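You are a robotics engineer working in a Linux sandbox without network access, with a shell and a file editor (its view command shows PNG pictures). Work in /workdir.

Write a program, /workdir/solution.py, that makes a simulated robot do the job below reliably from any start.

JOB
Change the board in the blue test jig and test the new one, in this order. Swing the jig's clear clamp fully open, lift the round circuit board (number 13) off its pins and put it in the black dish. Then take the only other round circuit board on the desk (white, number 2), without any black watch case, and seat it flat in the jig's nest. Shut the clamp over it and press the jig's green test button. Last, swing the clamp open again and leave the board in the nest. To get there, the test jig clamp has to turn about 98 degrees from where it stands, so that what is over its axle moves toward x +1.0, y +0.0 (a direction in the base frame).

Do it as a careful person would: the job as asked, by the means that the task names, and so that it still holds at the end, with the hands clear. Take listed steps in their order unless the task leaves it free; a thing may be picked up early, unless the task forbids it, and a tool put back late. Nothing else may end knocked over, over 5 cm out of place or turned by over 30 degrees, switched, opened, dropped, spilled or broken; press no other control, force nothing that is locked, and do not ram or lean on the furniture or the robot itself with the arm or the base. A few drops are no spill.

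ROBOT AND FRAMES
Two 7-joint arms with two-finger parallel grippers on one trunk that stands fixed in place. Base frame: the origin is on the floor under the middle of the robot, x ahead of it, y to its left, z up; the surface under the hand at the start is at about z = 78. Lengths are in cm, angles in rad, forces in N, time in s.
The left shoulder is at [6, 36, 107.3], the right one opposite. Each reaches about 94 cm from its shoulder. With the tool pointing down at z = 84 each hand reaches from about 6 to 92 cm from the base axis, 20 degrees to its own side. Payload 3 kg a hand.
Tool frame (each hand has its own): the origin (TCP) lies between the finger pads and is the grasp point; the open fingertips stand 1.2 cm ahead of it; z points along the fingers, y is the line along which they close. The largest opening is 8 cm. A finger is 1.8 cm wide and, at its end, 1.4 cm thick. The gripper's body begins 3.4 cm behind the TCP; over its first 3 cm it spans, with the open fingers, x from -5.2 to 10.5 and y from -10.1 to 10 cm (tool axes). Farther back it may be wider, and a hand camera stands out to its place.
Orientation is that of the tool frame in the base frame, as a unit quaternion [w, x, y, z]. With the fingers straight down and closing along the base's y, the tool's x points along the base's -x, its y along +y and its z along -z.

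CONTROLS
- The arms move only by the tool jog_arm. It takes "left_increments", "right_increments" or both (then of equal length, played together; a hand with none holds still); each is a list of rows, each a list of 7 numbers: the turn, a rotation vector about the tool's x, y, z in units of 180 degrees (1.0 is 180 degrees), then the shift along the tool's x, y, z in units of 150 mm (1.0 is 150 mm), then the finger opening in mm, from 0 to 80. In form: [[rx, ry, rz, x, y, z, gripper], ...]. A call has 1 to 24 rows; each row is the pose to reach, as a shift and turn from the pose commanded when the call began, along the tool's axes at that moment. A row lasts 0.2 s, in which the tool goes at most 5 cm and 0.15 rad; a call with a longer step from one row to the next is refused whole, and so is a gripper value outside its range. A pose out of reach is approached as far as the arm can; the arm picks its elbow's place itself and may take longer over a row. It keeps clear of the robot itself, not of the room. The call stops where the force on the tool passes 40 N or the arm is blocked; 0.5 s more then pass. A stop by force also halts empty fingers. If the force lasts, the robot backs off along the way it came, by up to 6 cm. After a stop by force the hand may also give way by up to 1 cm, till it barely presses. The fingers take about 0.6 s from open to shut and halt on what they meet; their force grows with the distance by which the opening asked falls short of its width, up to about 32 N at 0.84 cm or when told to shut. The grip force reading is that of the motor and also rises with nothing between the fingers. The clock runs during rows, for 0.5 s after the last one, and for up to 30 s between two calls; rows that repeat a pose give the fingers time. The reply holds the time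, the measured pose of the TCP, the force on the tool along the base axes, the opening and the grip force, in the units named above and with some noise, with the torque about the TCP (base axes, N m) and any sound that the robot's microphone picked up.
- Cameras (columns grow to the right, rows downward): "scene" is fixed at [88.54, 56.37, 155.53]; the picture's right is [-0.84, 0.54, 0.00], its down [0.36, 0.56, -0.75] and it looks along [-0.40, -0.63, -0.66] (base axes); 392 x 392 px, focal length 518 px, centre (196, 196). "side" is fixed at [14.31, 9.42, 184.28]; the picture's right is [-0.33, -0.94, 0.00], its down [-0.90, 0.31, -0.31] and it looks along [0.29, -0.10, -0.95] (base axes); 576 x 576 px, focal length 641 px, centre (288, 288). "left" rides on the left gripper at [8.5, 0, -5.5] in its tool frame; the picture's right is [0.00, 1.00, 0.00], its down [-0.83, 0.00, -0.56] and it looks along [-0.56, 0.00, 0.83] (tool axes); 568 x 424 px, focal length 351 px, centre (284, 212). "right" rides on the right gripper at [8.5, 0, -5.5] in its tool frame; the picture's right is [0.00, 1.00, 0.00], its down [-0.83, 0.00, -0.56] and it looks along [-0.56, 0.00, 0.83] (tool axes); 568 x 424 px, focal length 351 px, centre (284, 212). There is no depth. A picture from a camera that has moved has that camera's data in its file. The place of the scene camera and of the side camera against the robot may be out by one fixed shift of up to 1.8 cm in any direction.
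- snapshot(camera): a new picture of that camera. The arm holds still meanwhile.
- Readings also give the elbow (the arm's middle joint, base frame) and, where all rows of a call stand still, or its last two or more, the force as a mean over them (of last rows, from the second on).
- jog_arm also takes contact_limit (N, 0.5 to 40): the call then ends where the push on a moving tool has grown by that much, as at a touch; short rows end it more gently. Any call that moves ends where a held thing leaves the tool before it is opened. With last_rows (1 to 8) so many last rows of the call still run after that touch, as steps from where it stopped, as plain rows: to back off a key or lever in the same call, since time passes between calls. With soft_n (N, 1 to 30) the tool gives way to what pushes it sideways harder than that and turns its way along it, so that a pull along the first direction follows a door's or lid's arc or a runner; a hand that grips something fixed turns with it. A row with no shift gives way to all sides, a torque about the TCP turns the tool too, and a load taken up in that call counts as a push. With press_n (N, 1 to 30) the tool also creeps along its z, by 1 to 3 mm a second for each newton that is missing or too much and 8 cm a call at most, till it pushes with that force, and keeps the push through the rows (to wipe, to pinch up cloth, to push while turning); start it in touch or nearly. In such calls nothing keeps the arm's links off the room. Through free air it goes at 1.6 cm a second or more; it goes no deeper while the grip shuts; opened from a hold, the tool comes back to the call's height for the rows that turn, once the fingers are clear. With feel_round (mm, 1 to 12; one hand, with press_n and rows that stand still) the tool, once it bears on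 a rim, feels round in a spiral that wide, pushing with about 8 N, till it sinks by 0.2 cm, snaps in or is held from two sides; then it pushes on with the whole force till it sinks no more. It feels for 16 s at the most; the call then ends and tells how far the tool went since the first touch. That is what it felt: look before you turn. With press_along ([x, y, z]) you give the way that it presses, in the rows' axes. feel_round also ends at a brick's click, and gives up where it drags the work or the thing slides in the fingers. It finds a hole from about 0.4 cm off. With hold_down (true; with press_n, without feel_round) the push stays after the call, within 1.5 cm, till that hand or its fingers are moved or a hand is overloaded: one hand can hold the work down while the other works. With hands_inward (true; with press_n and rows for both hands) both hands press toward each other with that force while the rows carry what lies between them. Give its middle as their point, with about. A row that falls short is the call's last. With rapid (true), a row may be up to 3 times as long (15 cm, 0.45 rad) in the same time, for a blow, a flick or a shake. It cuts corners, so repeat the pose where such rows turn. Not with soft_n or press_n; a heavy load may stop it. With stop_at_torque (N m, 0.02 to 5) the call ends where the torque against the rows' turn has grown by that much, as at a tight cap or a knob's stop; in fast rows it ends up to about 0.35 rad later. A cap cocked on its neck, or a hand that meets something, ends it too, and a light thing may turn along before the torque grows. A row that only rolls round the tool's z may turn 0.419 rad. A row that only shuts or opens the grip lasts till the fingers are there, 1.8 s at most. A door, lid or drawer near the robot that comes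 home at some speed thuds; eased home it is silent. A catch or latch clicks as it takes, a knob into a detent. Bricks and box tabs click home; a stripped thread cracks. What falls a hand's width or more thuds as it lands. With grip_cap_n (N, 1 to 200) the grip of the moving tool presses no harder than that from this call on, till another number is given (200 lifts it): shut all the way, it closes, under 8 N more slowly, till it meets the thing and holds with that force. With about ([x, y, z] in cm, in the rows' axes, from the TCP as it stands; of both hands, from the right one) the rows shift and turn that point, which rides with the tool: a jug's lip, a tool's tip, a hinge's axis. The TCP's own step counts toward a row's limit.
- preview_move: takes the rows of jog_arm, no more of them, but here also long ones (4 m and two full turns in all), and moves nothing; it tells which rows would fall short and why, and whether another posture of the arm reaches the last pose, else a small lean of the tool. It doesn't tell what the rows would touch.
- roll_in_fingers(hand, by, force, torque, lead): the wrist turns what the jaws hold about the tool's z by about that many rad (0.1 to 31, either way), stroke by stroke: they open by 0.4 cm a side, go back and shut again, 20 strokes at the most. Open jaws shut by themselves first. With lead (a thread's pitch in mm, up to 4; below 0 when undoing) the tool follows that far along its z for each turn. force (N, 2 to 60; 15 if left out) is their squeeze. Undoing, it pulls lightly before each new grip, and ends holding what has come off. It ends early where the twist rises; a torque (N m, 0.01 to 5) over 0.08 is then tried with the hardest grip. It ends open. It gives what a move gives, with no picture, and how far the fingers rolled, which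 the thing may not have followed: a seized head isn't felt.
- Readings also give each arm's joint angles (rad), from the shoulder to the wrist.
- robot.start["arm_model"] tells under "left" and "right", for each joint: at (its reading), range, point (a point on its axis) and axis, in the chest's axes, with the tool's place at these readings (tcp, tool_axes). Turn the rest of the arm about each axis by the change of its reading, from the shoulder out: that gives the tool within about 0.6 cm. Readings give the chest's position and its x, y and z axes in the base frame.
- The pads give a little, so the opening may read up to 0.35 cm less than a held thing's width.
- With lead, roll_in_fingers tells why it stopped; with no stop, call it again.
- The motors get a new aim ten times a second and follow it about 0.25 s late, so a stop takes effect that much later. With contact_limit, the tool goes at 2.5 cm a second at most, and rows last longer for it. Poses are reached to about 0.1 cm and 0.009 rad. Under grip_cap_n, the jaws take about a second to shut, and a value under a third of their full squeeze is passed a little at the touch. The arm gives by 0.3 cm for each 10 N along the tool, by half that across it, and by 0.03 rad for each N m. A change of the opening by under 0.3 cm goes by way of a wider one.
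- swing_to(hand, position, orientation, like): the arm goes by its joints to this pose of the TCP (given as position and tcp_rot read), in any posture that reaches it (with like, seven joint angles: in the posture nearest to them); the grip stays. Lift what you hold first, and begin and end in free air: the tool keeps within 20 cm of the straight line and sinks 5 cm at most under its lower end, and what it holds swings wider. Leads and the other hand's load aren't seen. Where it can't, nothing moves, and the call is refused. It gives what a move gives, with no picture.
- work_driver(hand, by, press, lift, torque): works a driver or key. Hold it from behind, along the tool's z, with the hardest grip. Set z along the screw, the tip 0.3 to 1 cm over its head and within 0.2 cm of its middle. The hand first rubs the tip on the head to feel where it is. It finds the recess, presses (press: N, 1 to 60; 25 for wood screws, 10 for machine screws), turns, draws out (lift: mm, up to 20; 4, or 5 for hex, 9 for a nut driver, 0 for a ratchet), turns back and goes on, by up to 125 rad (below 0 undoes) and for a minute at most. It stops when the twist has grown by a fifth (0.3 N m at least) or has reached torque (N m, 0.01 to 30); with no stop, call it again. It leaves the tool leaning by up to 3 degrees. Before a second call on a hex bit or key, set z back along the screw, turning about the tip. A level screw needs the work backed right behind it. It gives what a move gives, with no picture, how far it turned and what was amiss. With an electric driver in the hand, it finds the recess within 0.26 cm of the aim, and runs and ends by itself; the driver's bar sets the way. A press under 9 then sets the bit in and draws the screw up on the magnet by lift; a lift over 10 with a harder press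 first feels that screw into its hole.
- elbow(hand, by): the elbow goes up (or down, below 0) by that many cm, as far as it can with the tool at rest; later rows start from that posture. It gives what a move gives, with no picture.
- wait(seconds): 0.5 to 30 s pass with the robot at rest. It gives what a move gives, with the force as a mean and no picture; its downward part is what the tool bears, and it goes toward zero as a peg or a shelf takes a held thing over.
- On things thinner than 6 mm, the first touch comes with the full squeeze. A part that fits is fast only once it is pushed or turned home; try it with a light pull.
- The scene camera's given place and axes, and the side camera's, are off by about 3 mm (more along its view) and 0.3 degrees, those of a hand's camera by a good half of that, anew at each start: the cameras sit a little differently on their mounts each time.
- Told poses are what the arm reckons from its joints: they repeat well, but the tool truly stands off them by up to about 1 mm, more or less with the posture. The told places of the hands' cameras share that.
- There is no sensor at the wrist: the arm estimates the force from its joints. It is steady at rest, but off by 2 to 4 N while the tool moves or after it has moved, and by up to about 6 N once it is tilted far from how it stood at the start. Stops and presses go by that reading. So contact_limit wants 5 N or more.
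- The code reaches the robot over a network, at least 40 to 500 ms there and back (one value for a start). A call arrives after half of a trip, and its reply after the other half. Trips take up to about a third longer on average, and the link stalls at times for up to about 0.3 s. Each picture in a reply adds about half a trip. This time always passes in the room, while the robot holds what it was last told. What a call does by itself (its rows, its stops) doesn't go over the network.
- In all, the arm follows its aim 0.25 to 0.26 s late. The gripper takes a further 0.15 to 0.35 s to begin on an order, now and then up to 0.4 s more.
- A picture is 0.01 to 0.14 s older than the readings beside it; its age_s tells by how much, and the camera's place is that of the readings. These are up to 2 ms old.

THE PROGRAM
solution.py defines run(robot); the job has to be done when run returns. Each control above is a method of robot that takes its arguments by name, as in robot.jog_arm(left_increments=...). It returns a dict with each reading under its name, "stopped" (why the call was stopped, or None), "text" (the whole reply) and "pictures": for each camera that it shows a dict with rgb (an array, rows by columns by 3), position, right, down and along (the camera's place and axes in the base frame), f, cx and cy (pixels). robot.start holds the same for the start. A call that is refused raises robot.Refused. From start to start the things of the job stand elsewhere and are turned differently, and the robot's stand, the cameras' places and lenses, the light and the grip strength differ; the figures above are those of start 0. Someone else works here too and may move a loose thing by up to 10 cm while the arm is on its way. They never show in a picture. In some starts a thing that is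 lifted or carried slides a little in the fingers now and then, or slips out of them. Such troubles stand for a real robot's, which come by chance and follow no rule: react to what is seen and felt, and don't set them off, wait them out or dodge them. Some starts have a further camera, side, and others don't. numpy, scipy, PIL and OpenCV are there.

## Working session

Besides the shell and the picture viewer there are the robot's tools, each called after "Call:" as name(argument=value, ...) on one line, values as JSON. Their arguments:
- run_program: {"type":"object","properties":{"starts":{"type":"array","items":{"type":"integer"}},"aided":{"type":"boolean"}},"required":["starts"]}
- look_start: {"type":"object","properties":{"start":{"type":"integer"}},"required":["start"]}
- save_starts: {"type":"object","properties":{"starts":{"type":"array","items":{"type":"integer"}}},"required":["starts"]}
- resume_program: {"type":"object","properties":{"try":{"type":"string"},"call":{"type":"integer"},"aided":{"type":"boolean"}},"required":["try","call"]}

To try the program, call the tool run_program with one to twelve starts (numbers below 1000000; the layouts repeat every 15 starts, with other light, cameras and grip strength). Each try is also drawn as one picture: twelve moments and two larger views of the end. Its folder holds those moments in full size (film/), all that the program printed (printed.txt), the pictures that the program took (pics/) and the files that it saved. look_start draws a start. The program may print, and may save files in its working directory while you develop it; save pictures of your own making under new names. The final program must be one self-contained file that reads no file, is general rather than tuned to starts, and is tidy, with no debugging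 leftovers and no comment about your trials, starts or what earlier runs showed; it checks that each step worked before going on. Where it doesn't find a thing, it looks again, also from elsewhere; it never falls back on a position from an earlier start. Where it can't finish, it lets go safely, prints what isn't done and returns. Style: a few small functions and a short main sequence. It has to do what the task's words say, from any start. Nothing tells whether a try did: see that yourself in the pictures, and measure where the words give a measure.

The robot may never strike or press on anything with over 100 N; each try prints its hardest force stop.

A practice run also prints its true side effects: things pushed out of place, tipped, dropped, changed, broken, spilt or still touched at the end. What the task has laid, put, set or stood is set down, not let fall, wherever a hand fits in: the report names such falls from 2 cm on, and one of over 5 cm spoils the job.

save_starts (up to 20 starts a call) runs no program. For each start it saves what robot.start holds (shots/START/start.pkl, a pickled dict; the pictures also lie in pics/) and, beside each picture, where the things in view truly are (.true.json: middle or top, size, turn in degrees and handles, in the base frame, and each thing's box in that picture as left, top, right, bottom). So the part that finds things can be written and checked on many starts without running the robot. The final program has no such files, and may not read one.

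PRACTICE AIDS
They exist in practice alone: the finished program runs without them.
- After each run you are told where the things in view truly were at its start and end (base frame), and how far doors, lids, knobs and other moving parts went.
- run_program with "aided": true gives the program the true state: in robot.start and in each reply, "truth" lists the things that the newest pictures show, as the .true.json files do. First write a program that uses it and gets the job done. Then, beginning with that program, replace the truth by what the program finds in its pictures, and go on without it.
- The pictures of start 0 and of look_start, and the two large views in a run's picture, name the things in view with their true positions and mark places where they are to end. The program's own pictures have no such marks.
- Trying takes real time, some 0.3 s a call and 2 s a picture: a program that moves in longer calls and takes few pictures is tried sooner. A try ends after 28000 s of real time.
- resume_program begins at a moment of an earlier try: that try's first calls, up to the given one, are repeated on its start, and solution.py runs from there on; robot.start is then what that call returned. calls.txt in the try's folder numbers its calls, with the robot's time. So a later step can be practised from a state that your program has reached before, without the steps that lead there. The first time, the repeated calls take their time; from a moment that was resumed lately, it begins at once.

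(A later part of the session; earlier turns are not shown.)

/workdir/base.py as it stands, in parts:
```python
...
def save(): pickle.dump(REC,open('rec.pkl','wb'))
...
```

Call:
run_program(starts=[55,56,57,58,59,60,61,62,63,69])

```text
start 55: the program ran to its end; ended at 269 s after 141 calls; force stops 0; side effects: none; picture: runs/048_start55/film.png
truly, at the start (base frame, cm): test jig clamp middle [66.7, 16.5, 83.7], turned to 0.0 degrees (shut 0.0, open 100.0); circuit board middle [66.7, 16.5, 82.5], turned -90.0 degrees; parts dish middle [35.0, 28.1, 79.2], turned 123.0 degrees; circuit board middle [74.6, -15.7, 79.5], turned -90.0 degrees; test jig nest top [66.7, 16.5, 82.0], turned -90.0 degrees; test jig test button middle [58.4, 13.5, 82.1], slid to -0.0 (shut 0.0, open 0.2); test jig power switch middle [54.5, 12.9, 82.7], slid to 1.2 (shut 0.0, open 1.2); test jig erase button middle [58.4, 9.1, 82.1], slid to -0.0 (shut 0.0, open 0.2); charger power switch middle [53.7, 44.9, 81.7], slid to 0.0 (shut 0.0, open 1.2); charger middle [56.5, 36.5, 79.7], turned -90.0 degrees; test jig flash button middle [58.4, 17.9, 82.1], slid to -0.0 (shut 0.0, open 0.2); test jig middle [61.5, 13.5, 80.9], turned -90.0 degrees; build list middle [56.0, -25.7, 78.0], its own corners [[51.8, -14.5, 78.0], [48.9, -35.3, 78.0], [60.3, -36.9, 78.0], [63.2, -16.1, 78.0]], 100% lying open; wristwatch middle [67.1, -15.2, 80.2], turned -90.0 degrees; first part of the stud strap middle [68.2, -11.6, 79.6], turned to -0.3 degrees (shut -40.0, open 40.0); twin-tip probe middle [68.0, 39.9, 78.6], turned -90.0 degrees
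truly, at the end (base frame, cm): test jig clamp middle [71.0, 16.7, 87.1], turned to 100.0 degrees (shut 0.0, open 100.0); circuit board middle [34.7, 28.1, 78.8], turned -97.0 degrees; parts dish middle [35.0, 28.1, 79.2], turned 123.0 degrees; circuit board middle [66.7, 16.7, 82.5], turned -40.0 degrees; test jig nest top [66.7, 16.7, 82.0], turned -89.0 degrees; test jig test button middle [58.4, 13.6, 82.1], slid to -0.0 (shut 0.0, open 0.2); charger middle [56.5, 36.5, 79.7], turned -90.0 degrees; top gift box lid middle [73.2, -44.5, 94.5], turned to -0.0 degrees (shut 0.0, open 150.0); top gift box middle [73.5, -44.6, 91.8], turned -96.0 degrees; build list middle [56.0, -25.7, 78.0], its own corners [[51.8, -14.5, 78.0], [48.9, -35.3, 78.0], [60.3, -36.9, 78.0], [63.2, -16.1, 78.0]], 100% lying open; test jig flash button middle [58.4, 18.0, 82.1], slid to -0.0 (shut 0.0, open 0.2); middle gift box lid middle [73.6, -44.1, 89.0], turned to -0.0 degrees (shut 0.0, open 150.0); test jig power switch middle [54.5, 12.9, 82.7], slid to 1.2 (shut 0.0, open 1.2); middle gift box middle [73.9, -44.1, 86.3], turned -94.0 degrees; twin-tip probe middle [68.0, 39.9, 78.6], turned -90.0 degrees; bottom gift box lid middle [73.1, -43.9, 83.4], turned to -0.0 degrees (shut 0.0, open 150.0)
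truly, parts that move: test jig clamp turns from 0 (shut) to 100 (open) degrees: 0 at the start, 0 to 100 on the way, 100 at the end; test jig test button slides from 0 (shut) to 2 (open) mm: -0 at the start, -0 to 2 on the way, -0 at the end; test jig power switch slides from 0 (shut) to 12 (open) mm: 12 at the start, 12 to 12 on the way, 12 at the end; test jig erase button slides from 0 (shut) to 2 (open) mm: -0 at the start, -0 to -0 on the way, -0 at the end; charger power switch slides from 0 (shut) to 12 (open) mm: 0 at the start, 0 to 0 on the way, 0 at the end; test jig flash button slides from 0 (shut) to 2 (open) mm: -0 at the start, -0 to -0 on the way, -0 at the end; first part of the stud strap turns from -40 (shut) to 40 (open) degrees: -0.3 at the start, -0.9 to -0.3 on the way, -0.9 at the end; bottom gift box lid turns from 0 (shut) to 150 (open) degrees: -0 at the start, -0 to -0 on the way, -0 at the end

start 56: the program ran to its end; ended at 271 s after 144 calls; force stops 0; side effects: none; picture: runs/048_start56/film.png
truly, at the start (base frame, cm): test jig clamp middle [66.7, 16.5, 83.7], turned to 0.0 degrees (shut 0.0, open 100.0); circuit board middle [66.7, 16.5, 82.5], turned -90.0 degrees; parts dish middle [36.8, -5.6, 79.2], turned -107.0 degrees; circuit board middle [74.6, -15.7, 79.5], turned -90.0 degrees; test jig nest top [66.7, 16.5, 82.0], turned -90.0 degrees; test jig test button middle [58.4, 13.5, 82.1], slid to -0.0 (shut 0.0, open 0.2); test jig flash button middle [58.4, 17.9, 82.1], slid to -0.0 (shut 0.0, open 0.2); charger middle [56.5, 36.5, 79.7], turned -90.0 degrees; test jig power switch middle [54.5, 12.9, 82.7], slid to 1.2 (shut 0.0, open 1.2); charger power switch middle [53.7, 44.9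, 81.7], slid to 0.0 (shut 0.0, open 1.2); test jig erase button middle [58.4, 9.1, 82.1], slid to -0.0 (shut 0.0, open 0.2); test jig middle [61.5, 13.5, 80.9], turned -90.0 degrees; wristwatch middle [67.1, -15.2, 80.2], turned -90.0 degrees; first part of the stud strap middle [68.2, -11.6, 79.6], turned to -0.3 degrees (shut -40.0, open 40.0); twin-tip probe middle [68.0, 39.9, 78.6], turned -90.0 degrees; second part of the stud strap middle [70.2, -10.5, 79.1], turned to -0.1 degrees (shut -40.0, open 40.0)
truly, at the end (base frame, cm): test jig clamp middle [71.0, 16.7, 87.1], turned to 100.0 degrees (shut 0.0, open 100.0); circuit board middle [36.9, -5.6, 78.8], turned -90.0 degrees; parts dish middle [36.8, -5.6, 79.2], turned -107.0 degrees; circuit board middle [66.6, 16.6, 82.5], turned -40.0 degrees; test jig nest top [66.6, 16.6, 82.0], turned -90.0 degrees; test jig test button middle [58.4, 13.6, 82.1], slid to -0.0 (shut 0.0, open 0.2); charger middle [56.5, 36.5, 79.7], turned -90.0 degrees; top gift box lid middle [73.2, -44.5, 94.5], turned to -0.0 degrees (shut 0.0, open 150.0); top gift box middle [73.5, -44.6, 91.8], turned -96.0 degrees; build list middle [56.0, -25.7, 78.0], its own corners [[51.8, -14.5, 78.0], [48.9, -35.3, 78.0], [60.3, -36.9, 78.0], [63.2, -16.1, 78.0]], 100% lying open; test jig flash button middle [58.3, 18.0, 82.1], slid to -0.0 (shut 0.0, open 0.2); middle gift box lid middle [73.6, -44.1, 89.0], turned to -0.0 degrees (shut 0.0, open 150.0); test jig power switch middle [54.5, 12.9, 82.7], slid to 1.2 (shut 0.0, open 1.2); middle gift box middle [73.9, -44.1, 86.3], turned -94.0 degrees; twin-tip probe middle [68.0, 39.9, 78.6], turned -90.0 degrees; bottom gift box lid middle [73.1, -43.9, 83.4], turned to -0.0 degrees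 (shut 0.0, open 150.0)
truly, parts that move: test jig clamp turns from 0 (shut) to 100 (open) degrees: 0 at the start, 0 to 100 on the way, 100 at the end; test jig test button slides from 0 (shut) to 2 (open) mm: -0 at the start, -0 to 2 on the way, -0 at the end; test jig flash button slides from 0 (shut) to 2 (open) mm: -0 at the start, -0 to -0 on the way, -0 at the end; test jig power switch slides from 0 (shut) to 12 (open) mm: 12 at the start, 12 to 12 on the way, 12 at the end; charger power switch slides from 0 (shut) to 12 (open) mm: 0 at the start, 0 to 0 on the way, 0 at the end; test jig erase button slides from 0 (shut) to 2 (open) mm: -0 at the start, -0 to -0 on the way, -0 at the end; first part of the stud strap turns from -40 (shut) to 40 (open) degrees: -0.3 at the start, -0.3 to -0.3 on the way, -0.3 at the end; second part of the stud strap turns from -40 (shut) to 40 (open) degrees: -0.1 at the start, -0.1 to -0.1 on the way, -0.1 at the end

start 57: the program ran to its end; ended at 348 s after 173 calls; force stops 0; side effects: none; picture: runs/048_start57/film.png
truly, at the start (base frame, cm): test jig clamp middle [66.7, 16.5, 83.7], turned to 0.0 degrees (shut 0.0, open 100.0); circuit board middle [66.7, 16.5, 82.5], turned -90.0 degrees; parts dish middle [31.6, -4.8, 79.2], turned -26.0 degrees; circuit board middle [74.6, -15.7, 79.5], turned -90.0 degrees; test jig nest top [66.7, 16.5, 82.0], turned -90.0 degrees; test jig test button middle [58.4, 13.5, 82.1], slid to -0.0 (shut 0.0, open 0.2); charger power switch middle [53.7, 44.9, 81.7], slid to 0.0 (shut 0.0, open 1.2); wristwatch middle [67.1, -15.2, 80.2], turned -90.0 degrees; charger middle [56.5, 36.5, 79.7], turned -90.0 degrees; first part of the holed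 strap middle [69.4, -17.7, 79.6], turned to 0.3 degrees (shut -40.0, open 40.0); second part of the holed strap middle [71.4, -16.7, 79.2], turned to 0.4 degrees (shut -40.0, open 40.0); first part of the stud strap middle [68.2, -11.6, 79.6], turned to -0.3 degrees (shut -40.0, open 40.0); top gift box lid middle [73.2, -44.5, 94.5], turned to -0.0 degrees (shut 0.0, open 150.0); third part of the holed strap middle [72.6, -14.6, 79.0], turned to 0.1 degrees (shut -40.0, open 40.0); watch case middle [74.3, -19.9, 78.6], turned 32.0 degrees; watch case middle [74.0, -23.9, 78.6], turned -2.0 degrees
truly, at the end (base frame, cm): test jig clamp middle [71.1, 16.8, 87.1], turned to 100.0 degrees (shut 0.0, open 100.0); circuit board middle [31.7, -4.7, 78.8], turned -90.0 degrees; parts dish middle [31.6, -4.8, 79.2], turned -26.0 degrees; circuit board middle [66.7, 16.7, 82.5], turned -39.0 degrees; test jig nest top [66.7, 16.7, 82.0], turned -89.0 degrees; test jig test button middle [58.4, 13.6, 82.1], slid to -0.0 (shut 0.0, open 0.2); charger middle [56.5, 36.5, 79.7], turned -90.0 degrees; top gift box lid middle [73.2, -44.5, 94.5], turned to -0.0 degrees (shut 0.0, open 150.0); top gift box middle [73.5, -44.6, 91.8], turned -96.0 degrees; build list middle [56.0, -25.7, 78.0], its own corners [[51.8, -14.5, 78.0], [48.9, -35.3, 78.0], [60.3, -36.9, 78.0], [63.2, -16.1, 78.0]], 100% lying open; test jig flash button middle [58.4, 18.0, 82.1], slid to -0.0 (shut 0.0, open 0.2); middle gift box lid middle [73.6, -44.1, 89.0], turned to -0.0 degrees (shut 0.0, open 150.0); test jig power switch middle [54.6, 12.9, 82.7], slid to 1.2 (shut 0.0, open 1.2); middle gift box middle [73.9, -44.1, 86.3], turned -94.0 degrees; twin-tip probe middle [68.0, 39.9, 78.6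], turned -90.0 degrees; bottom gift box lid middle [73.1, -43.9, 83.4], turned to -0.0 degrees (shut 0.0, open 150.0)
truly, parts that move: test jig clamp turns from 0 (shut) to 100 (open) degrees: 0 at the start, 0 to 100 on the way, 100 at the end; test jig test button slides from 0 (shut) to 2 (open) mm: -0 at the start, -0 to 2 on the way, -0 at the end; charger power switch slides from 0 (shut) to 12 (open) mm: 0 at the start, 0 to 0 on the way, 0 at the end; first part of the holed strap turns from -40 (shut) to 40 (open) degrees: 0.3 at the start, 0.3 to 1 on the way, 1 at the end; second part of the holed strap turns from -40 (shut) to 40 (open) degrees: 0.4 at the start, 0.4 to 1.2 on the way, 1.2 at the end; first part of the stud strap turns from -40 (shut) to 40 (open) degrees: -0.3 at the start, -0.3 to -0.1 on the way, -0.1 at the end; top gift box lid turns from 0 (shut) to 150 (open) degrees: -0 at the start, -0 to -0 on the way, -0 at the end; third part of the holed strap turns from -40 (shut) to 40 (open) degrees: 0.1 at the start, 0.1 to 0.1 on the way, 0.1 at the end

start 58: the program ran to its end; ended at 282 s after 150 calls; force stops 0; side effects: none; picture: runs/048_start58/film.png
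truly, at the start (base frame, cm): test jig clamp middle [66.7, 11.5, 83.7], turned to 0.0 degrees (shut 0.0, open 100.0); circuit board middle [66.7, 11.5, 82.5], turned -90.0 degrees; parts dish middle [36.5, -1.1, 79.2], turned -23.0 degrees; circuit board middle [74.6, -20.7, 79.5], turned -90.0 degrees; test jig nest top [66.7, 11.5, 82.0], turned -90.0 degrees; test jig test button middle [58.4, 8.5, 82.1], slid to -0.0 (shut 0.0, open 0.2); wristwatch middle [67.1, -20.2, 80.2], turned -90.0 degrees; first part of the stud strap middle [68.2, -16.7, 79.6], turned to -0.3 degrees (shut -40.0, open 40.0); test jig erase button middle [58.4, 4.1, 82.1], slid to -0.0 (shut 0.0, open 0.2); second part of the stud strap middle [70.2, -15.5, 79.1], turned to -0.1 degrees (shut -40.0, open 40.0); first part of the holed strap middle [69.4, -22.8, 79.6], turned to 0.3 degrees (shut -40.0, open 40.0); third part of the stud strap middle [72.5, -15.5, 78.9], turned to 0.1 degrees (shut -40.0, open 40.0); last part of the holed strap middle [73.1, -17.1, 79.0], turned to -0.0 degrees (shut -40.0, open 40.0); second part of the holed strap middle [71.4, -21.8, 79.2], turned to 0.4 degrees (shut -40.0, open 40.0); third part of the holed strap middle [72.6, -19.7, 79.0], turned to 0.1 degrees (shut -40.0, open 40.0); test jig power switch middle [54.5, 7.9, 82.7], slid to 1.2 (shut 0.0, open 1.2)
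truly, at the end (base frame, cm): test jig clamp middle [71.0, 11.8, 87.1], turned to 100.0 degrees (shut 0.0, open 100.0); circuit board middle [36.6, -1.1, 78.8], turned -92.0 degrees; parts dish middle [36.5, -1.1, 79.2], turned -23.0 degrees; circuit board middle [66.6, 11.7, 82.5], turned -40.0 degrees; test jig nest top [66.6, 11.7, 82.0], turned -89.0 degrees; test jig test button middle [58.4, 8.6, 82.1], slid to -0.0 (shut 0.0, open 0.2); charger power switch middle [53.7, 39.9, 81.7], slid to 0.0 (shut 0.0, open 1.2); charger middle [56.5, 31.5, 79.7], turned -90.0 degrees; build list middle [56.0, -30.7, 78.0], its own corners [[51.8, -19.5, 78.0], [48.9, -40.3, 78.0], [60.3, -41.9, 78.0], [63.2, -21.1, 78.0]], 100% lying open; top gift box lid middle [73.2, -49.5, 94.5], turned to -0.0 degrees (shut 0.0, open 150.0); top gift box middle [73.4, -49.6, 91.8], turned -96.0 degrees; twin-tip probe middle [68.0, 34.9, 78.6], turned -90.0 degrees; test jig flash button middle [58.3, 13.0, 82.1], slid to -0.0 (shut 0.0, open 0.2); middle gift box middle [73.8, -49.1, 86.3], turned -94.0 degrees; wristwatch middle [67.1, -20.2, 80.2], turned -90.0 degrees; bottom gift box lid middle [73.1, -48.9, 83.4], turned to -0.0 degrees (shut 0.0, open 150.0)
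truly, parts that move: test jig clamp turns from 0 (shut) to 100 (open) degrees: 0 at the start, 0 to 100 on the way, 100 at the end; test jig test button slides from 0 (shut) to 2 (open) mm: -0 at the start, -0 to 2 on the way, -0 at the end; first part of the stud strap turns from -40 (shut) to 40 (open) degrees: -0.3 at the start, -0.3 to -0.3 on the way, -0.3 at the end; test jig erase button slides from 0 (shut) to 2 (open) mm: -0 at the start, -0 to -0 on the way, -0 at the end; second part of the stud strap turns from -40 (shut) to 40 (open) degrees: -0.1 at the start, -0.1 to -0.1 on the way, -0.1 at the end; first part of the holed strap turns from -40 (shut) to 40 (open) degrees: 0.3 at the start, 0.3 to 0.3 on the way, 0.3 at the end; third part of the stud strap turns from -40 (shut) to 40 (open) degrees: 0.1 at the start, 0.1 to 0.1 on the way, 0.1 at the end; last part of the holed strap turns from -40 (shut) to 40 (open) degrees: -0 at the start, -0 to -0 on the way, -0 at the end

start 59: the program ran to its end; ended at 497 s after 233 calls; force stops 0; side effects: none; picture: runs/048_start59/film.png
truly, at the start (base frame, cm): test jig clamp middle [66.7, 16.5, 83.7], turned to 0.0 degrees (shut 0.0, open 100.0); circuit board middle [66.7, 16.5, 82.5], turned -90.0 degrees; parts dish middle [41.4, 20.1, 79.2], turned 67.0 degrees; circuit board middle [74.6, -15.7, 79.5], turned -90.0 degrees; test jig nest top [66.7, 16.5, 82.0], turned -90.0 degrees; test jig test button middle [58.4, 13.5, 82.1], slid to -0.0 (shut 0.0, open 0.2); charger power switch middle [53.7, 44.9, 81.7], slid to 0.0 (shut 0.0, open 1.2); charger middle [56.5, 36.5, 79.7], turned -90.0 degrees; twin-tip probe middle [68.0, 39.9, 78.6], turned -90.0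 degrees; test jig flash button middle [58.4, 17.9, 82.1], slid to -0.0 (shut 0.0, open 0.2); probe lead middle [73.4, 43.5, 78.7]; multimeter dial middle [73.1, 53.5, 82.1], turned to 0.0 degrees (shut 0.0, open 120.0); wristwatch middle [67.1, -15.2, 80.2], turned -90.0 degrees; test jig erase button middle [58.4, 9.1, 82.1], slid to -0.0 (shut 0.0, open 0.2); first part of the stud strap middle [68.2, -11.6, 79.6], turned to -0.3 degrees (shut -40.0, open 40.0); test jig power switch middle [54.5, 12.9, 82.7], slid to 1.2 (shut 0.0, open 1.2)
truly, at the end (base frame, cm): test jig clamp middle [71.0, 16.3, 87.1], turned to 100.0 degrees (shut 0.0, open 100.0); circuit board middle [41.6, 20.0, 78.8], turned -89.0 degrees; parts dish middle [41.4, 20.1, 79.2], turned 67.0 degrees; circuit board middle [66.7, 16.4, 82.5], turned -40.0 degrees; test jig nest top [66.7, 16.4, 82.0], turned -90.0 degrees; test jig test button middle [58.3, 13.4, 82.1], slid to -0.0 (shut 0.0, open 0.2); charger power switch middle [53.7, 44.9, 81.7], slid to 0.0 (shut 0.0, open 1.2); charger middle [56.5, 36.5, 79.7], turned -90.0 degrees; top gift box lid middle [73.2, -44.5, 94.5], turned to -0.0 degrees (shut 0.0, open 150.0); top gift box middle [73.5, -44.6, 91.8], turned -96.0 degrees; build list middle [56.0, -25.7, 78.0], its own corners [[51.8, -14.5, 78.0], [48.9, -35.3, 78.0], [60.3, -36.9, 78.0], [63.2, -16.1, 78.0]], 100% lying open; test jig flash button middle [58.4, 17.8, 82.1], slid to -0.0 (shut 0.0, open 0.2); test jig power switch middle [54.4, 12.9, 82.7], slid to 1.2 (shut 0.0, open 1.2); middle gift box middle [73.9, -44.1, 86.3], turned -94.0 degrees; twin-tip probe middle [68.0, 39.9, 78.6], turned -90.0 degrees; bottom gift box lid middle [73.1, -43.9, 83.4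], turned to -0.0 degrees (shut 0.0, open 150.0)
truly, parts that move: test jig clamp turns from 0 (shut) to 100 (open) degrees: 0 at the start, 0 to 100 on the way, 100 at the end; test jig test button slides from 0 (shut) to 2 (open) mm: -0 at the start, -0 to 2 on the way, -0 at the end; charger power switch slides from 0 (shut) to 12 (open) mm: 0 at the start, 0 to 0 on the way, 0 at the end; test jig flash button slides from 0 (shut) to 2 (open) mm: -0 at the start, -0 to -0 on the way, -0 at the end; multimeter dial turns from 0 (shut) to 120 (open) degrees: 0 at the start, 0 to 0 on the way, 0 at the end; test jig erase button slides from 0 (shut) to 2 (open) mm: -0 at the start, -0 to -0 on the way, -0 at the end; first part of the stud strap turns from -40 (shut) to 40 (open) degrees: -0.3 at the start, -0.3 to -0.3 on the way, -0.3 at the end; test jig power switch slides from 0 (shut) to 12 (open) mm: 12 at the start, 12 to 12 on the way, 12 at the end

start 60: the program ran to its end; ended at 340 s after 174 calls; force stops 0; side effects: none; picture: runs/048_start60/film.png
truly, at the start (base frame, cm): test jig clamp middle [66.7, 11.5, 83.7], turned to 0.0 degrees (shut 0.0, open 100.0); circuit board middle [66.7, 11.5, 82.5], turned -90.0 degrees; parts dish middle [30.3, -4.6, 79.2], turned 9.0 degrees; circuit board middle [74.6, -20.7, 79.5], turned -90.0 degrees; test jig nest top [66.7, 11.5, 82.0], turned -90.0 degrees; test jig test button middle [58.4, 8.5, 82.1], slid to -0.0 (shut 0.0, open 0.2); test jig flash button middle [58.4, 12.9, 82.1], slid to -0.0 (shut 0.0, open 0.2); test jig power switch middle [54.5, 7.9, 82.7], slid to 1.2 (shut 0.0, open 1.2); charger middle [56.5, 31.5, 79.7], turned -90.0 degrees; wristwatch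 middle [67.1, -20.2, 80.2], turned -90.0 degrees; test jig erase button middle [58.4, 4.1, 82.1], slid to -0.0 (shut 0.0, open 0.2); build list middle [56.0, -30.7, 78.0], its own corners [[51.8, -19.5, 78.0], [48.9, -40.3, 78.0], [60.3, -41.9, 78.0], [63.2, -21.1, 78.0]], 100% lying open; charger power switch middle [53.7, 39.9, 81.7], slid to 0.0 (shut 0.0, open 1.2); test jig middle [61.5, 8.5, 80.9], turned -90.0 degrees; first part of the stud strap middle [68.2, -16.7, 79.6], turned to -0.3 degrees (shut -40.0, open 40.0); first part of the holed strap middle [69.4, -22.8, 79.6], turned to 0.3 degrees (shut -40.0, open 40.0)
truly, at the end (base frame, cm): test jig clamp middle [71.0, 11.9, 87.1], turned to 100.0 degrees (shut 0.0, open 100.0); circuit board middle [30.6, -4.6, 78.8], turned -91.0 degrees; parts dish middle [30.3, -4.6, 79.2], turned 9.0 degrees; circuit board middle [66.6, 11.8, 82.5], turned -38.0 degrees; test jig nest top [66.6, 11.8, 82.0], turned -88.0 degrees; test jig test button middle [58.4, 8.6, 82.1], slid to -0.0 (shut 0.0, open 0.2); charger middle [56.5, 31.5, 79.7], turned -90.0 degrees; build list middle [56.0, -30.7, 78.0], its own corners [[51.8, -19.5, 78.0], [48.9, -40.3, 78.0], [60.3, -41.9, 78.0], [63.2, -21.1, 78.0]], 100% lying open; top gift box lid middle [73.2, -49.5, 94.5], turned to -0.0 degrees (shut 0.0, open 150.0); top gift box middle [73.4, -49.6, 91.8], turned -96.0 degrees; middle gift box lid middle [73.6, -49.1, 89.0], turned to -0.0 degrees (shut 0.0, open 150.0); twin-tip probe middle [68.0, 34.9, 78.6], turned -90.0 degrees; test jig flash button middle [58.3, 13.0, 82.1], slid to -0.0 (shut 0.0, open 0.2); middle gift box middle [73.8, -49.1, 86.3], turned -94.0 degrees; wristwatch middle [67.1, -20.2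, 80.2], turned -90.0 degrees; bottom gift box lid middle [73.1, -48.9, 83.4], turned to -0.0 degrees (shut 0.0, open 150.0)
truly, parts that move: test jig clamp turns from 0 (shut) to 100 (open) degrees: 0 at the start, 0 to 100 on the way, 100 at the end; test jig test button slides from 0 (shut) to 2 (open) mm: -0 at the start, -0 to 2 on the way, -0 at the end; test jig flash button slides from 0 (shut) to 2 (open) mm: -0 at the start, -0 to -0 on the way, -0 at the end; test jig power switch slides from 0 (shut) to 12 (open) mm: 12 at the start, 12 to 12 on the way, 12 at the end; test jig erase button slides from 0 (shut) to 2 (open) mm: -0 at the start, -0 to -0 on the way, -0 at the end; charger power switch slides from 0 (shut) to 12 (open) mm: 0 at the start, 0 to 0 on the way, 0 at the end; first part of the stud strap turns from -40 (shut) to 40 (open) degrees: -0.3 at the start, -0.3 to -0.2 on the way, -0.2 at the end; first part of the holed strap turns from -40 (shut) to 40 (open) degrees: 0.3 at the start, 0.3 to 0.4 on the way, 0.4 at the end

start 61: the program ran to its end; ended at 285 s after 150 calls; force stops 0; side effects: none; picture: runs/048_start61/film.png
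truly, at the start (base frame, cm): test jig clamp middle [66.7, 21.5, 83.7], turned to 0.0 degrees (shut 0.0, open 100.0); circuit board middle [66.7, 21.5, 82.5], turned -90.0 degrees; parts dish middle [43.0, 21.2, 79.2], turned 41.0 degrees; circuit board middle [74.6, -10.7, 79.5], turned -90.0 degrees; test jig nest top [66.7, 21.5, 82.0], turned -90.0 degrees; test jig test button middle [58.4, 18.5, 82.1], slid to -0.0 (shut 0.0, open 0.2); charger power switch middle [53.7, 49.9, 81.7], slid to 0.0 (shut 0.0, open 1.2); charger middle [56.5, 41.5, 79.7], turned -90.0 degrees; build list middle [56.0, -20.7, 78.0], its own corners [[51.8, -9.5, 78.0], [48.9, -30.3, 78.0], [60.3, -31.9, 78.0], [63.2, -11.1, 78.0]], 100% lying open; test jig erase button middle [58.4, 14.1, 82.1], slid to -0.0 (shut 0.0, open 0.2); test jig power switch middle [54.5, 17.9, 82.7], slid to 1.2 (shut 0.0, open 1.2); test jig flash button middle [58.4, 22.9, 82.1], slid to -0.0 (shut 0.0, open 0.2); wristwatch middle [67.1, -10.2, 80.2], turned -90.0 degrees; first part of the stud strap middle [68.2, -6.6, 79.6], turned to -0.3 degrees (shut -40.0, open 40.0); first part of the holed strap middle [69.4, -12.7, 79.6], turned to 0.3 degrees (shut -40.0, open 40.0); second part of the stud strap middle [70.2, -5.5, 79.1], turned to -0.1 degrees (shut -40.0, open 40.0)
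truly, at the end (base frame, cm): test jig clamp middle [71.0, 22.0, 87.1], turned to 100.0 degrees (shut 0.0, open 100.0); circuit board middle [43.2, 21.3, 78.8], turned -88.0 degrees; parts dish middle [43.0, 21.2, 79.2], turned 41.0 degrees; circuit board middle [66.6, 21.9, 82.5], turned -39.0 degrees; test jig nest top [66.6, 21.9, 82.0], turned -88.0 degrees; test jig test button middle [58.4, 18.6, 82.1], slid to -0.0 (shut 0.0, open 0.2); top gift box lid middle [73.2, -39.5, 94.5], turned to -0.0 degrees (shut 0.0, open 150.0); charger middle [56.5, 41.5, 79.7], turned -90.0 degrees; charger power switch middle [53.7, 49.9, 81.7], slid to 0.0 (shut 0.0, open 1.2); test jig flash button middle [58.3, 23.0, 82.1], slid to -0.0 (shut 0.0, open 0.2); top gift box middle [73.5, -39.6, 91.8], turned -96.0 degrees; test jig power switch middle [54.5, 17.9, 82.7], slid to 1.2 (shut 0.0, open 1.2); middle gift box lid middle [73.6, -39.1, 89.0], turned to -0.0 degrees (shut 0.0, open 150.0); build list middle [56.0, -20.7, 78.0], its own corners [[51.8, -9.5, 78.0], [48.9, -30.3, 78.0], [60.3, -31.9, 78.0], [63.2, -11.1, 78.0]], 100% lying open; middle gift box middle [73.9, -39.1, 86.3], turned -94.0 degrees; antistatic brush middle [56.9, -52.5, 78.6], turned 0.0 degrees
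truly, parts that move: test jig clamp turns from 0 (shut) to 100 (open) degrees: 0 at the start, 0 to 100 on the way, 100 at the end; test jig test button slides from 0 (shut) to 2 (open) mm: -0 at the start, -0 to 2 on the way, -0 at the end; charger power switch slides from 0 (shut) to 12 (open) mm: 0 at the start, 0 to 0 on the way, 0 at the end; test jig erase button slides from 0 (shut) to 2 (open) mm: -0 at the start, -0 to -0 on the way, -0 at the end; test jig power switch slides from 0 (shut) to 12 (open) mm: 12 at the start, 12 to 12 on the way, 12 at the end; test jig flash button slides from 0 (shut) to 2 (open) mm: -0 at the start, -0 to -0 on the way, -0 at the end; first part of the stud strap turns from -40 (shut) to 40 (open) degrees: -0.3 at the start, -0.3 to -0.3 on the way, -0.3 at the end; first part of the holed strap turns from -40 (shut) to 40 (open) degrees: 0.3 at the start, 0.3 to 0.4 on the way, 0.4 at the end

start 62: the program ran to its end; ended at 299 s after 151 calls; force stops 0; side effects: none; picture: runs/048_start62/film.png
truly, at the start (base frame, cm): test jig clamp middle [66.7, 16.5, 83.7], turned to 0.0 degrees (shut 0.0, open 100.0); circuit board middle [66.7, 16.5, 82.5], turned -90.0 degrees; parts dish middle [31.1, 1.1, 79.2], turned -106.0 degrees; circuit board middle [74.6, -15.7, 79.5], turned -90.0 degrees; test jig nest top [66.7, 16.5, 82.0], turned -90.0 degrees; test jig test button middle [58.4, 13.5, 82.1], slid to -0.0 (shut 0.0, open 0.2); test jig flash button middle [58.4, 17.9, 82.1], slid to -0.0 (shut 0.0, open 0.2); test jig power switch middle [54.5, 12.9, 82.7], slid to 1.2 (shut 0.0, open 1.2); charger middle [56.5, 36.5, 79.7], turned -90.0 degrees; wristwatch middle [67.1, -15.2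, 80.2], turned -90.0 degrees; test jig erase button middle [58.4, 9.1, 82.1], slid to -0.0 (shut 0.0, open 0.2); test jig middle [61.5, 13.5, 80.9], turned -90.0 degrees; first part of the stud strap middle [68.2, -11.7, 79.6], turned to -0.3 degrees (shut -40.0, open 40.0); first part of the holed strap middle [69.4, -17.8, 79.6], turned to 0.3 degrees (shut -40.0, open 40.0); charger power switch middle [53.7, 44.9, 81.7], slid to 0.0 (shut 0.0, open 1.2); build list middle [56.0, -25.7, 78.0], its own corners [[51.8, -14.5, 78.0], [48.9, -35.3, 78.0], [60.3, -36.9, 78.0], [63.2, -16.1, 78.0]], 100% lying open
truly, at the end (base frame, cm): test jig clamp middle [71.0, 16.5, 87.1], turned to 100.0 degrees (shut 0.0, open 100.0); circuit board middle [31.2, 0.9, 78.8], turned -92.0 degrees; parts dish middle [31.1, 1.1, 79.2], turned -106.0 degrees; circuit board middle [66.6, 16.5, 82.5], turned -37.0 degrees; test jig nest top [66.6, 16.5, 82.0], turned -90.0 degrees; test jig test button middle [58.3, 13.5, 82.1], slid to -0.0 (shut 0.0, open 0.2); charger power switch middle [53.7, 44.9, 81.7], slid to 0.0 (shut 0.0, open 1.2); charger middle [56.5, 36.5, 79.7], turned -90.0 degrees; top gift box lid middle [73.2, -44.5, 94.5], turned to -0.0 degrees (shut 0.0, open 150.0); top gift box middle [73.4, -44.6, 91.8], turned -96.0 degrees; build list middle [56.0, -25.7, 78.0], its own corners [[51.8, -14.5, 78.0], [48.9, -35.3, 78.0], [60.3, -36.9, 78.0], [63.2, -16.1, 78.0]], 100% lying open; test jig flash button middle [58.3, 17.9, 82.1], slid to -0.0 (shut 0.0, open 0.2); middle gift box lid middle [73.6, -44.1, 89.0], turned to -0.0 degrees (shut 0.0, open 150.0); test jig power switch middle [54.4, 12.9, 82.7], slid to 1.2 (shut 0.0, open 1.2); middle gift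 box middle [73.8, -44.1, 86.3], turned -94.0 degrees; twin-tip probe middle [68.0, 39.9, 78.6], turned -90.0 degrees
truly, parts that move: test jig clamp turns from 0 (shut) to 100 (open) degrees: 0 at the start, 0 to 100 on the way, 100 at the end; test jig test button slides from 0 (shut) to 2 (open) mm: -0 at the start, -0 to 2 on the way, -0 at the end; test jig flash button slides from 0 (shut) to 2 (open) mm: -0 at the start, -0 to -0 on the way, -0 at the end; test jig power switch slides from 0 (shut) to 12 (open) mm: 12 at the start, 12 to 12 on the way, 12 at the end; test jig erase button slides from 0 (shut) to 2 (open) mm: -0 at the start, -0 to -0 on the way, -0 at the end; first part of the stud strap turns from -40 (shut) to 40 (open) degrees: -0.3 at the start, -0.4 to -0.3 on the way, -0.4 at the end; first part of the holed strap turns from -40 (shut) to 40 (open) degrees: 0.3 at the start, 0.3 to 1 on the way, 1 at the end; charger power switch slides from 0 (shut) to 12 (open) mm: 0 at the start, 0 to 0 on the way, 0 at the end

start 63: the program ran to its end; ended at 266 s after 139 calls; force stops 0; side effects: none; picture: runs/048_start63/film.png
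truly, at the start (base frame, cm): test jig clamp middle [66.7, 16.5, 83.7], turned to 0.0 degrees (shut 0.0, open 100.0); circuit board middle [66.7, 16.5, 82.5], turned -90.0 degrees; parts dish middle [40.5, 25.8, 79.2], turned -58.0 degrees; circuit board middle [74.6, -15.7, 79.5], turned -90.0 degrees; test jig nest top [66.7, 16.5, 82.0], turned -90.0 degrees; test jig test button middle [58.4, 13.5, 82.1], slid to -0.0 (shut 0.0, open 0.2); charger power switch middle [53.7, 44.9, 81.7], slid to 0.0 (shut 0.0, open 1.2); charger middle [56.5, 36.5, 79.7], turned -90.0 degrees; test jig flash button middle [58.4, 17.9, 82.1], slid to -0.0 (shut 0.0, open 0.2); test jig power switch middle [54.5, 12.9, 82.7], slid to 1.2 (shut 0.0, open 1.2); test jig erase button middle [58.4, 9.1, 82.1], slid to -0.0 (shut 0.0, open 0.2); twin-tip probe middle [68.0, 39.9, 78.6], turned -90.0 degrees; wristwatch middle [67.1, -15.2, 80.2], turned -90.0 degrees; test jig middle [61.5, 13.5, 80.9], turned -90.0 degrees; first part of the stud strap middle [68.2, -11.7, 79.6], turned to -0.3 degrees (shut -40.0, open 40.0); second part of the stud strap middle [70.2, -10.5, 79.1], turned to -0.1 degrees (shut -40.0, open 40.0)
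truly, at the end (base frame, cm): test jig clamp middle [71.0, 16.6, 87.1], turned to 100.0 degrees (shut 0.0, open 100.0); circuit board middle [40.6, 25.7, 78.8], turned -90.0 degrees; parts dish middle [40.5, 25.8, 79.2], turned -58.0 degrees; circuit board middle [66.7, 16.5, 82.5], turned -41.0 degrees; test jig nest top [66.7, 16.6, 82.0], turned -90.0 degrees; test jig test button middle [58.4, 13.5, 82.1], slid to -0.0 (shut 0.0, open 0.2); charger middle [56.5, 36.5, 79.7], turned -90.0 degrees; top gift box lid middle [73.2, -44.5, 94.5], turned to -0.0 degrees (shut 0.0, open 150.0); top gift box middle [73.4, -44.6, 91.8], turned -96.0 degrees; build list middle [56.0, -25.7, 78.0], its own corners [[51.8, -14.5, 78.0], [48.9, -35.3, 78.0], [60.3, -36.9, 78.0], [63.2, -16.1, 78.0]], 100% lying open; middle gift box lid middle [73.6, -44.1, 89.0], turned to -0.0 degrees (shut 0.0, open 150.0); test jig flash button middle [58.4, 17.9, 82.1], slid to -0.0 (shut 0.0, open 0.2); test jig power switch middle [54.5, 12.9, 82.7], slid to 1.2 (shut 0.0, open 1.2); middle gift box middle [73.8, -44.1, 86.3], turned -94.0 degrees; twin-tip probe middle [68.0, 39.9, 78.6], turned -90.0 degrees; bottom gift box lid middle [73.1, -43.9, 83.4], turned to -0.0 degrees (shut 0.0, open 150.0)
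truly, parts that move: test jig clamp turns from 0 (shut) to 100 (open) degrees: 0 at the start, 0 to 100 on the way, 100 at the end; test jig test button slides from 0 (shut) to 2 (open) mm: -0 at the start, -0 to 2 on the way, -0 at the end; charger power switch slides from 0 (shut) to 12 (open) mm: 0 at the start, 0 to 0 on the way, 0 at the end; test jig flash button slides from 0 (shut) to 2 (open) mm: -0 at the start, -0 to -0 on the way, -0 at the end; test jig power switch slides from 0 (shut) to 12 (open) mm: 12 at the start, 12 to 12 on the way, 12 at the end; test jig erase button slides from 0 (shut) to 2 (open) mm: -0 at the start, -0 to -0 on the way, -0 at the end; first part of the stud strap turns from -40 (shut) to 40 (open) degrees: -0.3 at the start, -0.5 to -0.3 on the way, -0.5 at the end; second part of the stud strap turns from -40 (shut) to 40 (open) degrees: -0.1 at the start, -0.1 to -0.1 on the way, -0.1 at the end

start 69: the program ran to its end; ended at 314 s after 148 calls; force stops 0; side effects: none; picture: runs/048_start69/film.png
truly, at the start (base frame, cm): test jig clamp middle [71.7, 16.5, 83.7], turned to 0.0 degrees (shut 0.0, open 100.0); circuit board middle [71.7, 16.5, 82.5], turned -90.0 degrees; parts dish middle [34.0, 7.3, 79.2], turned -147.0 degrees; circuit board middle [79.6, -15.7, 79.5], turned -90.0 degrees; test jig nest top [71.7, 16.5, 82.0], turned -90.0 degrees; test jig test button middle [63.4, 13.5, 82.1], slid to -0.0 (shut 0.0, open 0.2); charger middle [61.5, 36.5, 79.7], turned -90.0 degrees; charger power switch middle [58.7, 44.9, 81.7], slid to 0.0 (shut 0.0, open 1.2); test jig flash button middle [63.4, 17.9, 82.1], slid to -0.0 (shut 0.0, open 0.2); test jig power switch middle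 [59.5, 12.9, 82.7], slid to 1.2 (shut 0.0, open 1.2); test jig middle [66.5, 13.5, 80.9], turned -90.0 degrees; test jig erase button middle [63.4, 9.1, 82.1], slid to -0.0 (shut 0.0, open 0.2); twin-tip probe middle [73.0, 39.9, 78.6], turned -90.0 degrees; probe lead middle [78.4, 43.5, 78.7]; build list middle [61.0, -25.7, 78.0], its own corners [[56.8, -14.5, 78.0], [53.9, -35.3, 78.0], [65.3, -36.9, 78.0], [68.2, -16.1, 78.0]], 100% lying open; multimeter dial middle [78.1, 53.5, 82.1], turned to 0.0 degrees (shut 0.0, open 120.0)
truly, at the end (base frame, cm): test jig clamp middle [76.1, 16.7, 87.1], turned to 100.0 degrees (shut 0.0, open 100.0); circuit board middle [34.1, 7.3, 78.8], turned -89.0 degrees; parts dish middle [34.0, 7.3, 79.2], turned -147.0 degrees; circuit board middle [71.8, 16.6, 82.5], turned -41.0 degrees; test jig nest top [71.8, 16.6, 82.0], turned -90.0 degrees; test jig test button middle [63.5, 13.6, 82.1], slid to -0.0 (shut 0.0, open 0.2); charger middle [61.5, 36.5, 79.7], turned -90.0 degrees; build list middle [61.0, -25.7, 78.0], its own corners [[56.8, -14.5, 78.0], [53.9, -35.3, 78.0], [65.3, -36.9, 78.0], [68.2, -16.1, 78.0]], 100% lying open; top gift box lid middle [78.2, -44.5, 94.5], turned to -0.0 degrees (shut 0.0, open 150.0); test jig flash button middle [63.5, 18.0, 82.1], slid to -0.0 (shut 0.0, open 0.2); test jig power switch middle [59.6, 13.0, 82.7], slid to 1.2 (shut 0.0, open 1.2); top gift box middle [78.5, -44.6, 91.8], turned -96.0 degrees; middle gift box lid middle [78.6, -44.1, 89.0], turned to -0.0 degrees (shut 0.0, open 150.0); twin-tip probe middle [73.0, 39.9, 78.6], turned -90.0 degrees; antistatic brush middle [61.9, -57.5, 78.6], turned 0.0 degrees; middle gift box middle [78.9, -44.1, 86.3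], turned -94.0 degrees
truly, parts that move: test jig clamp turns from 0 (shut) to 100 (open) degrees: 0 at the start, 0 to 100 on the way, 100 at the end; test jig test button slides from 0 (shut) to 2 (open) mm: -0 at the start, -0 to 2 on the way, -0 at the end; charger power switch slides from 0 (shut) to 12 (open) mm: 0 at the start, 0 to 0 on the way, 0 at the end; test jig flash button slides from 0 (shut) to 2 (open) mm: -0 at the start, -0 to -0 on the way, -0 at the end; test jig power switch slides from 0 (shut) to 12 (open) mm: 12 at the start, 12 to 12 on the way, 12 at the end; test jig erase button slides from 0 (shut) to 2 (open) mm: -0 at the start, -0 to -0 on the way, -0 at the end; multimeter dial turns from 0 (shut) to 120 (open) degrees: 0 at the start, 0 to 0 on the way, 0 at the end; top gift box lid turns from 0 (shut) to 150 (open) degrees: -0 at the start, -0 to -0 on the way, -0 at the end
```

```bash
cd /workdir && python3 - <<'E'
import glob,json
from PIL import Image, ImageDraw
S=(55,56,57,58,59,60,61,62,63,69)
W=Image.new('RGB',(5*330,4*230))
for k,s in enumerate(S):
    fs=sorted(glob.glob(f'runs/048_start{s}/pics/*.png'))
    print(s,len(fs),' '.join(f.split('/')[-1][:-4].replace('_left','L').replace('_right','R').replace('_scene','c').replace('_side','s') for f in fs))
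    for j,f in enumerate(fs[-2:]):
        im=Image.open(f).convert('RGB').crop((120,40,450,380)).rotate(180).crop((0,60,330,290))
        ImageDraw.Draw(im).text((3,3),str(s),fill='red')
        W.paste(im,(330*(k%5),230*(2*(k//5)+j)))
W.save('m_end.png')
E
```

```text
55 32 000L 000R 000c 000s 003s 005c 007L 025L 027s 029c 031L 034L 038L 042L 057L 065L 067L 073L 077s 078c 081R 086R 089R 094R 110R 123L 125L 141L 143L 153L 157L 172L
56 32 000L 000R 000c 000s 003s 004c 006L 023L 025s 026c 028R 032L 036L 040L 055L 067R 069R 074R 078s 079c 082R 087R 090R 095R 111R 124L 126L 141L 143L 153L 157L 172L
57 38 000L 000R 000c 000s 003s 004c 006L 024L 027s 028c 030R 034L 038L 042L 057L 069R 071R 076R 080s 081c 084R 089R 092R 097R 113R 126L 129L 132L 134L 138L 149L 159L 161L 176L 178L 188L 192L 206L
58 34 000L 000R 000c 000s 003s 004c 006L 023L 025s 026c 028R 032L 036L 040L 054L 066R 068R 073R 077s 078c 081R 085R 089R 094R 097R 102R 118R 131L 133L 148L 150L 160L 164L 179L
59 52 000L 000R 000c 000s 003s 004c 006L 023L 025s 026c 028L 031L 035L 039L 053L 062L 065L 069L 072s 073c 076L 080L 085R 090R 093R 099R 114R 129L 131L 135L 137L 140L 151L 163L 165L 169L 171L 174L 185L 195L 198L 201L 203L 207L 217L 227L 229L 244L 246L 256L 259L 272L
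60 38 000L 000R 000c 000s 003s 004c 006L 024L 027s 028c 030R 034L 038L 042L 057L 069R 071R 076R 080s 081c 084R 089R 092R 097R 113R 127L 129L 133L 135L 138L 150L 160L 162L 177L 179L 189L 192L 207L
61 36 000L 000R 000c 000s 003s 004c 006L 024L 026s 027c 029L 032L 036L 040L 054L 061L 064L 068L 071s 072c 075L 078L 081L 084L 089R 094R 098R 103R 118R 132L 134L 149L 151L 161L 165L 180L
62 34 000L 000R 000c 000s 003s 004c 006L 024L 027s 028c 030L 033L 037L 041L 056L 065L 067L 072L 078s 079c 082R 086R 091R 097R 100R 105R 121R 134L 136L 151L 153L 163L 167L 183L
63 32 000L 000R 000c 000s 003s 004c 006L 024L 026s 027c 029L 032L 036L 040L 054L 061L 064L 068L 073s 074c 077R 082R 085R 090R 106R 119L 122L 137L 139L 149L 153L 168L
69 34 000L 000R 000c 000s 003s 005c 007L 025L 028s 029c 031L 034L 038L 042L 057L 065L 067L 072L 076s 077c 080L 085L 090R 095R 098R 103R 119R 132L 134L 149L 151L 161L 165L 180L
```

View /workdir/m_end.png

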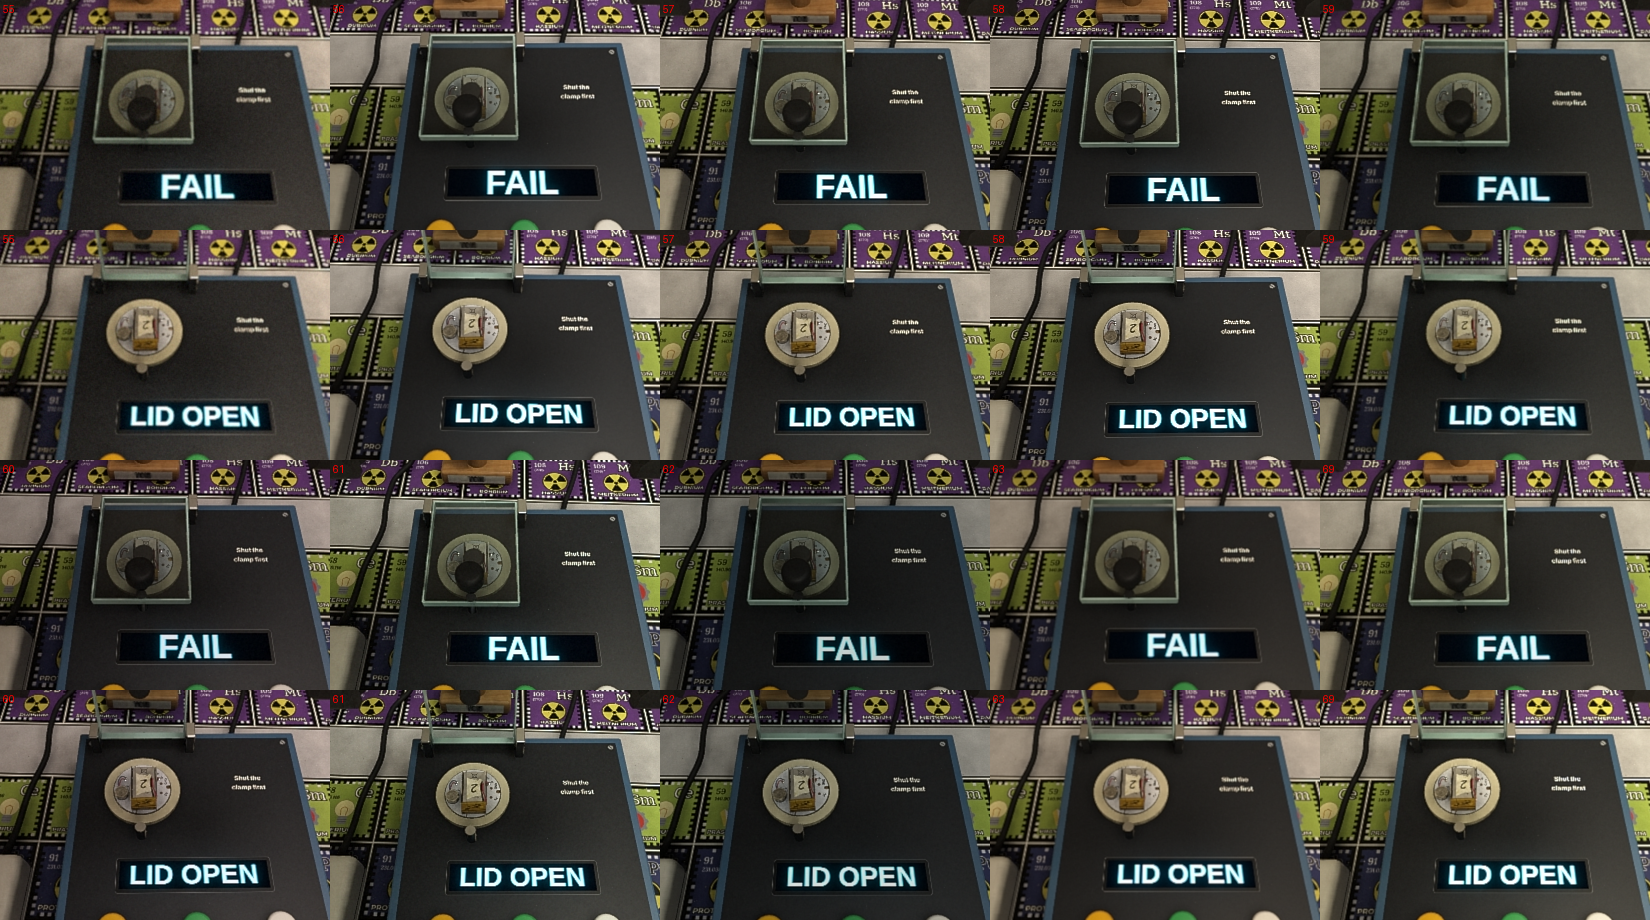

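View /workdir/runs/048_start59/film.png

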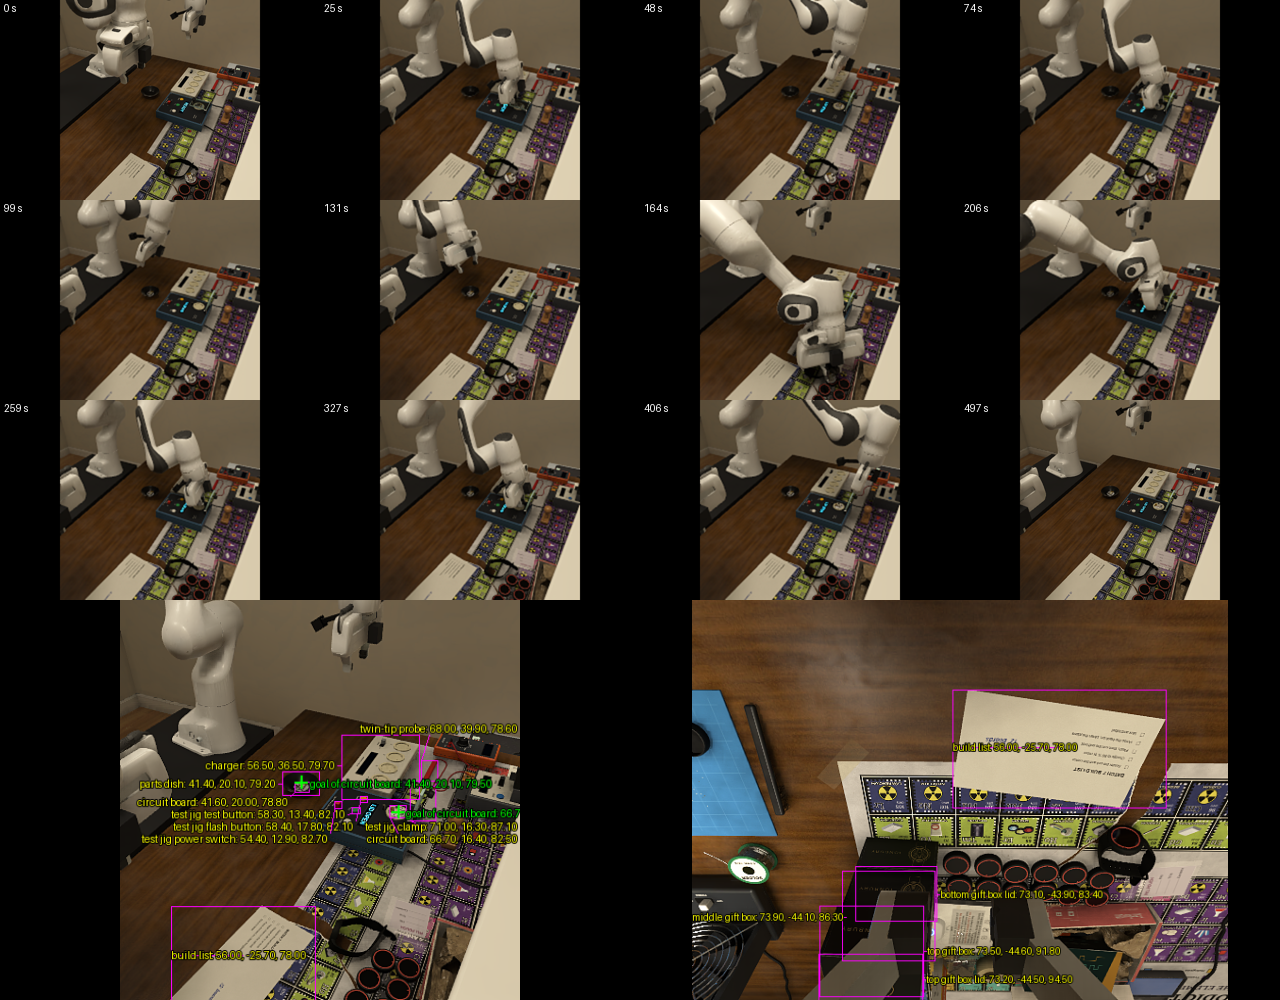

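```bash
cd /workdir && python3 - <<'E'
from PIL import Image, ImageDraw
L=[(57,126),(57,159),(60,127),(60,160),(59,129),(59,163),(59,195),(59,227)]
W=Image.new('RGB',(4*400,2*300))
for k,(s,n) in enumerate(L):
    im=Image.open(f'runs/048_start{s}/pics/{n:03d}_left.png').convert('RGB').crop((220,100,420,250)).rotate(180).resize((400,300),Image.LANCZOS)
    ImageDraw.Draw(im).text((3,3),f'{s} #{n}',fill='red')
    W.paste(im,(400*(k%4),300*(k//4)))
W.save('m_seat.png')
E
```

```text
(no output)
```

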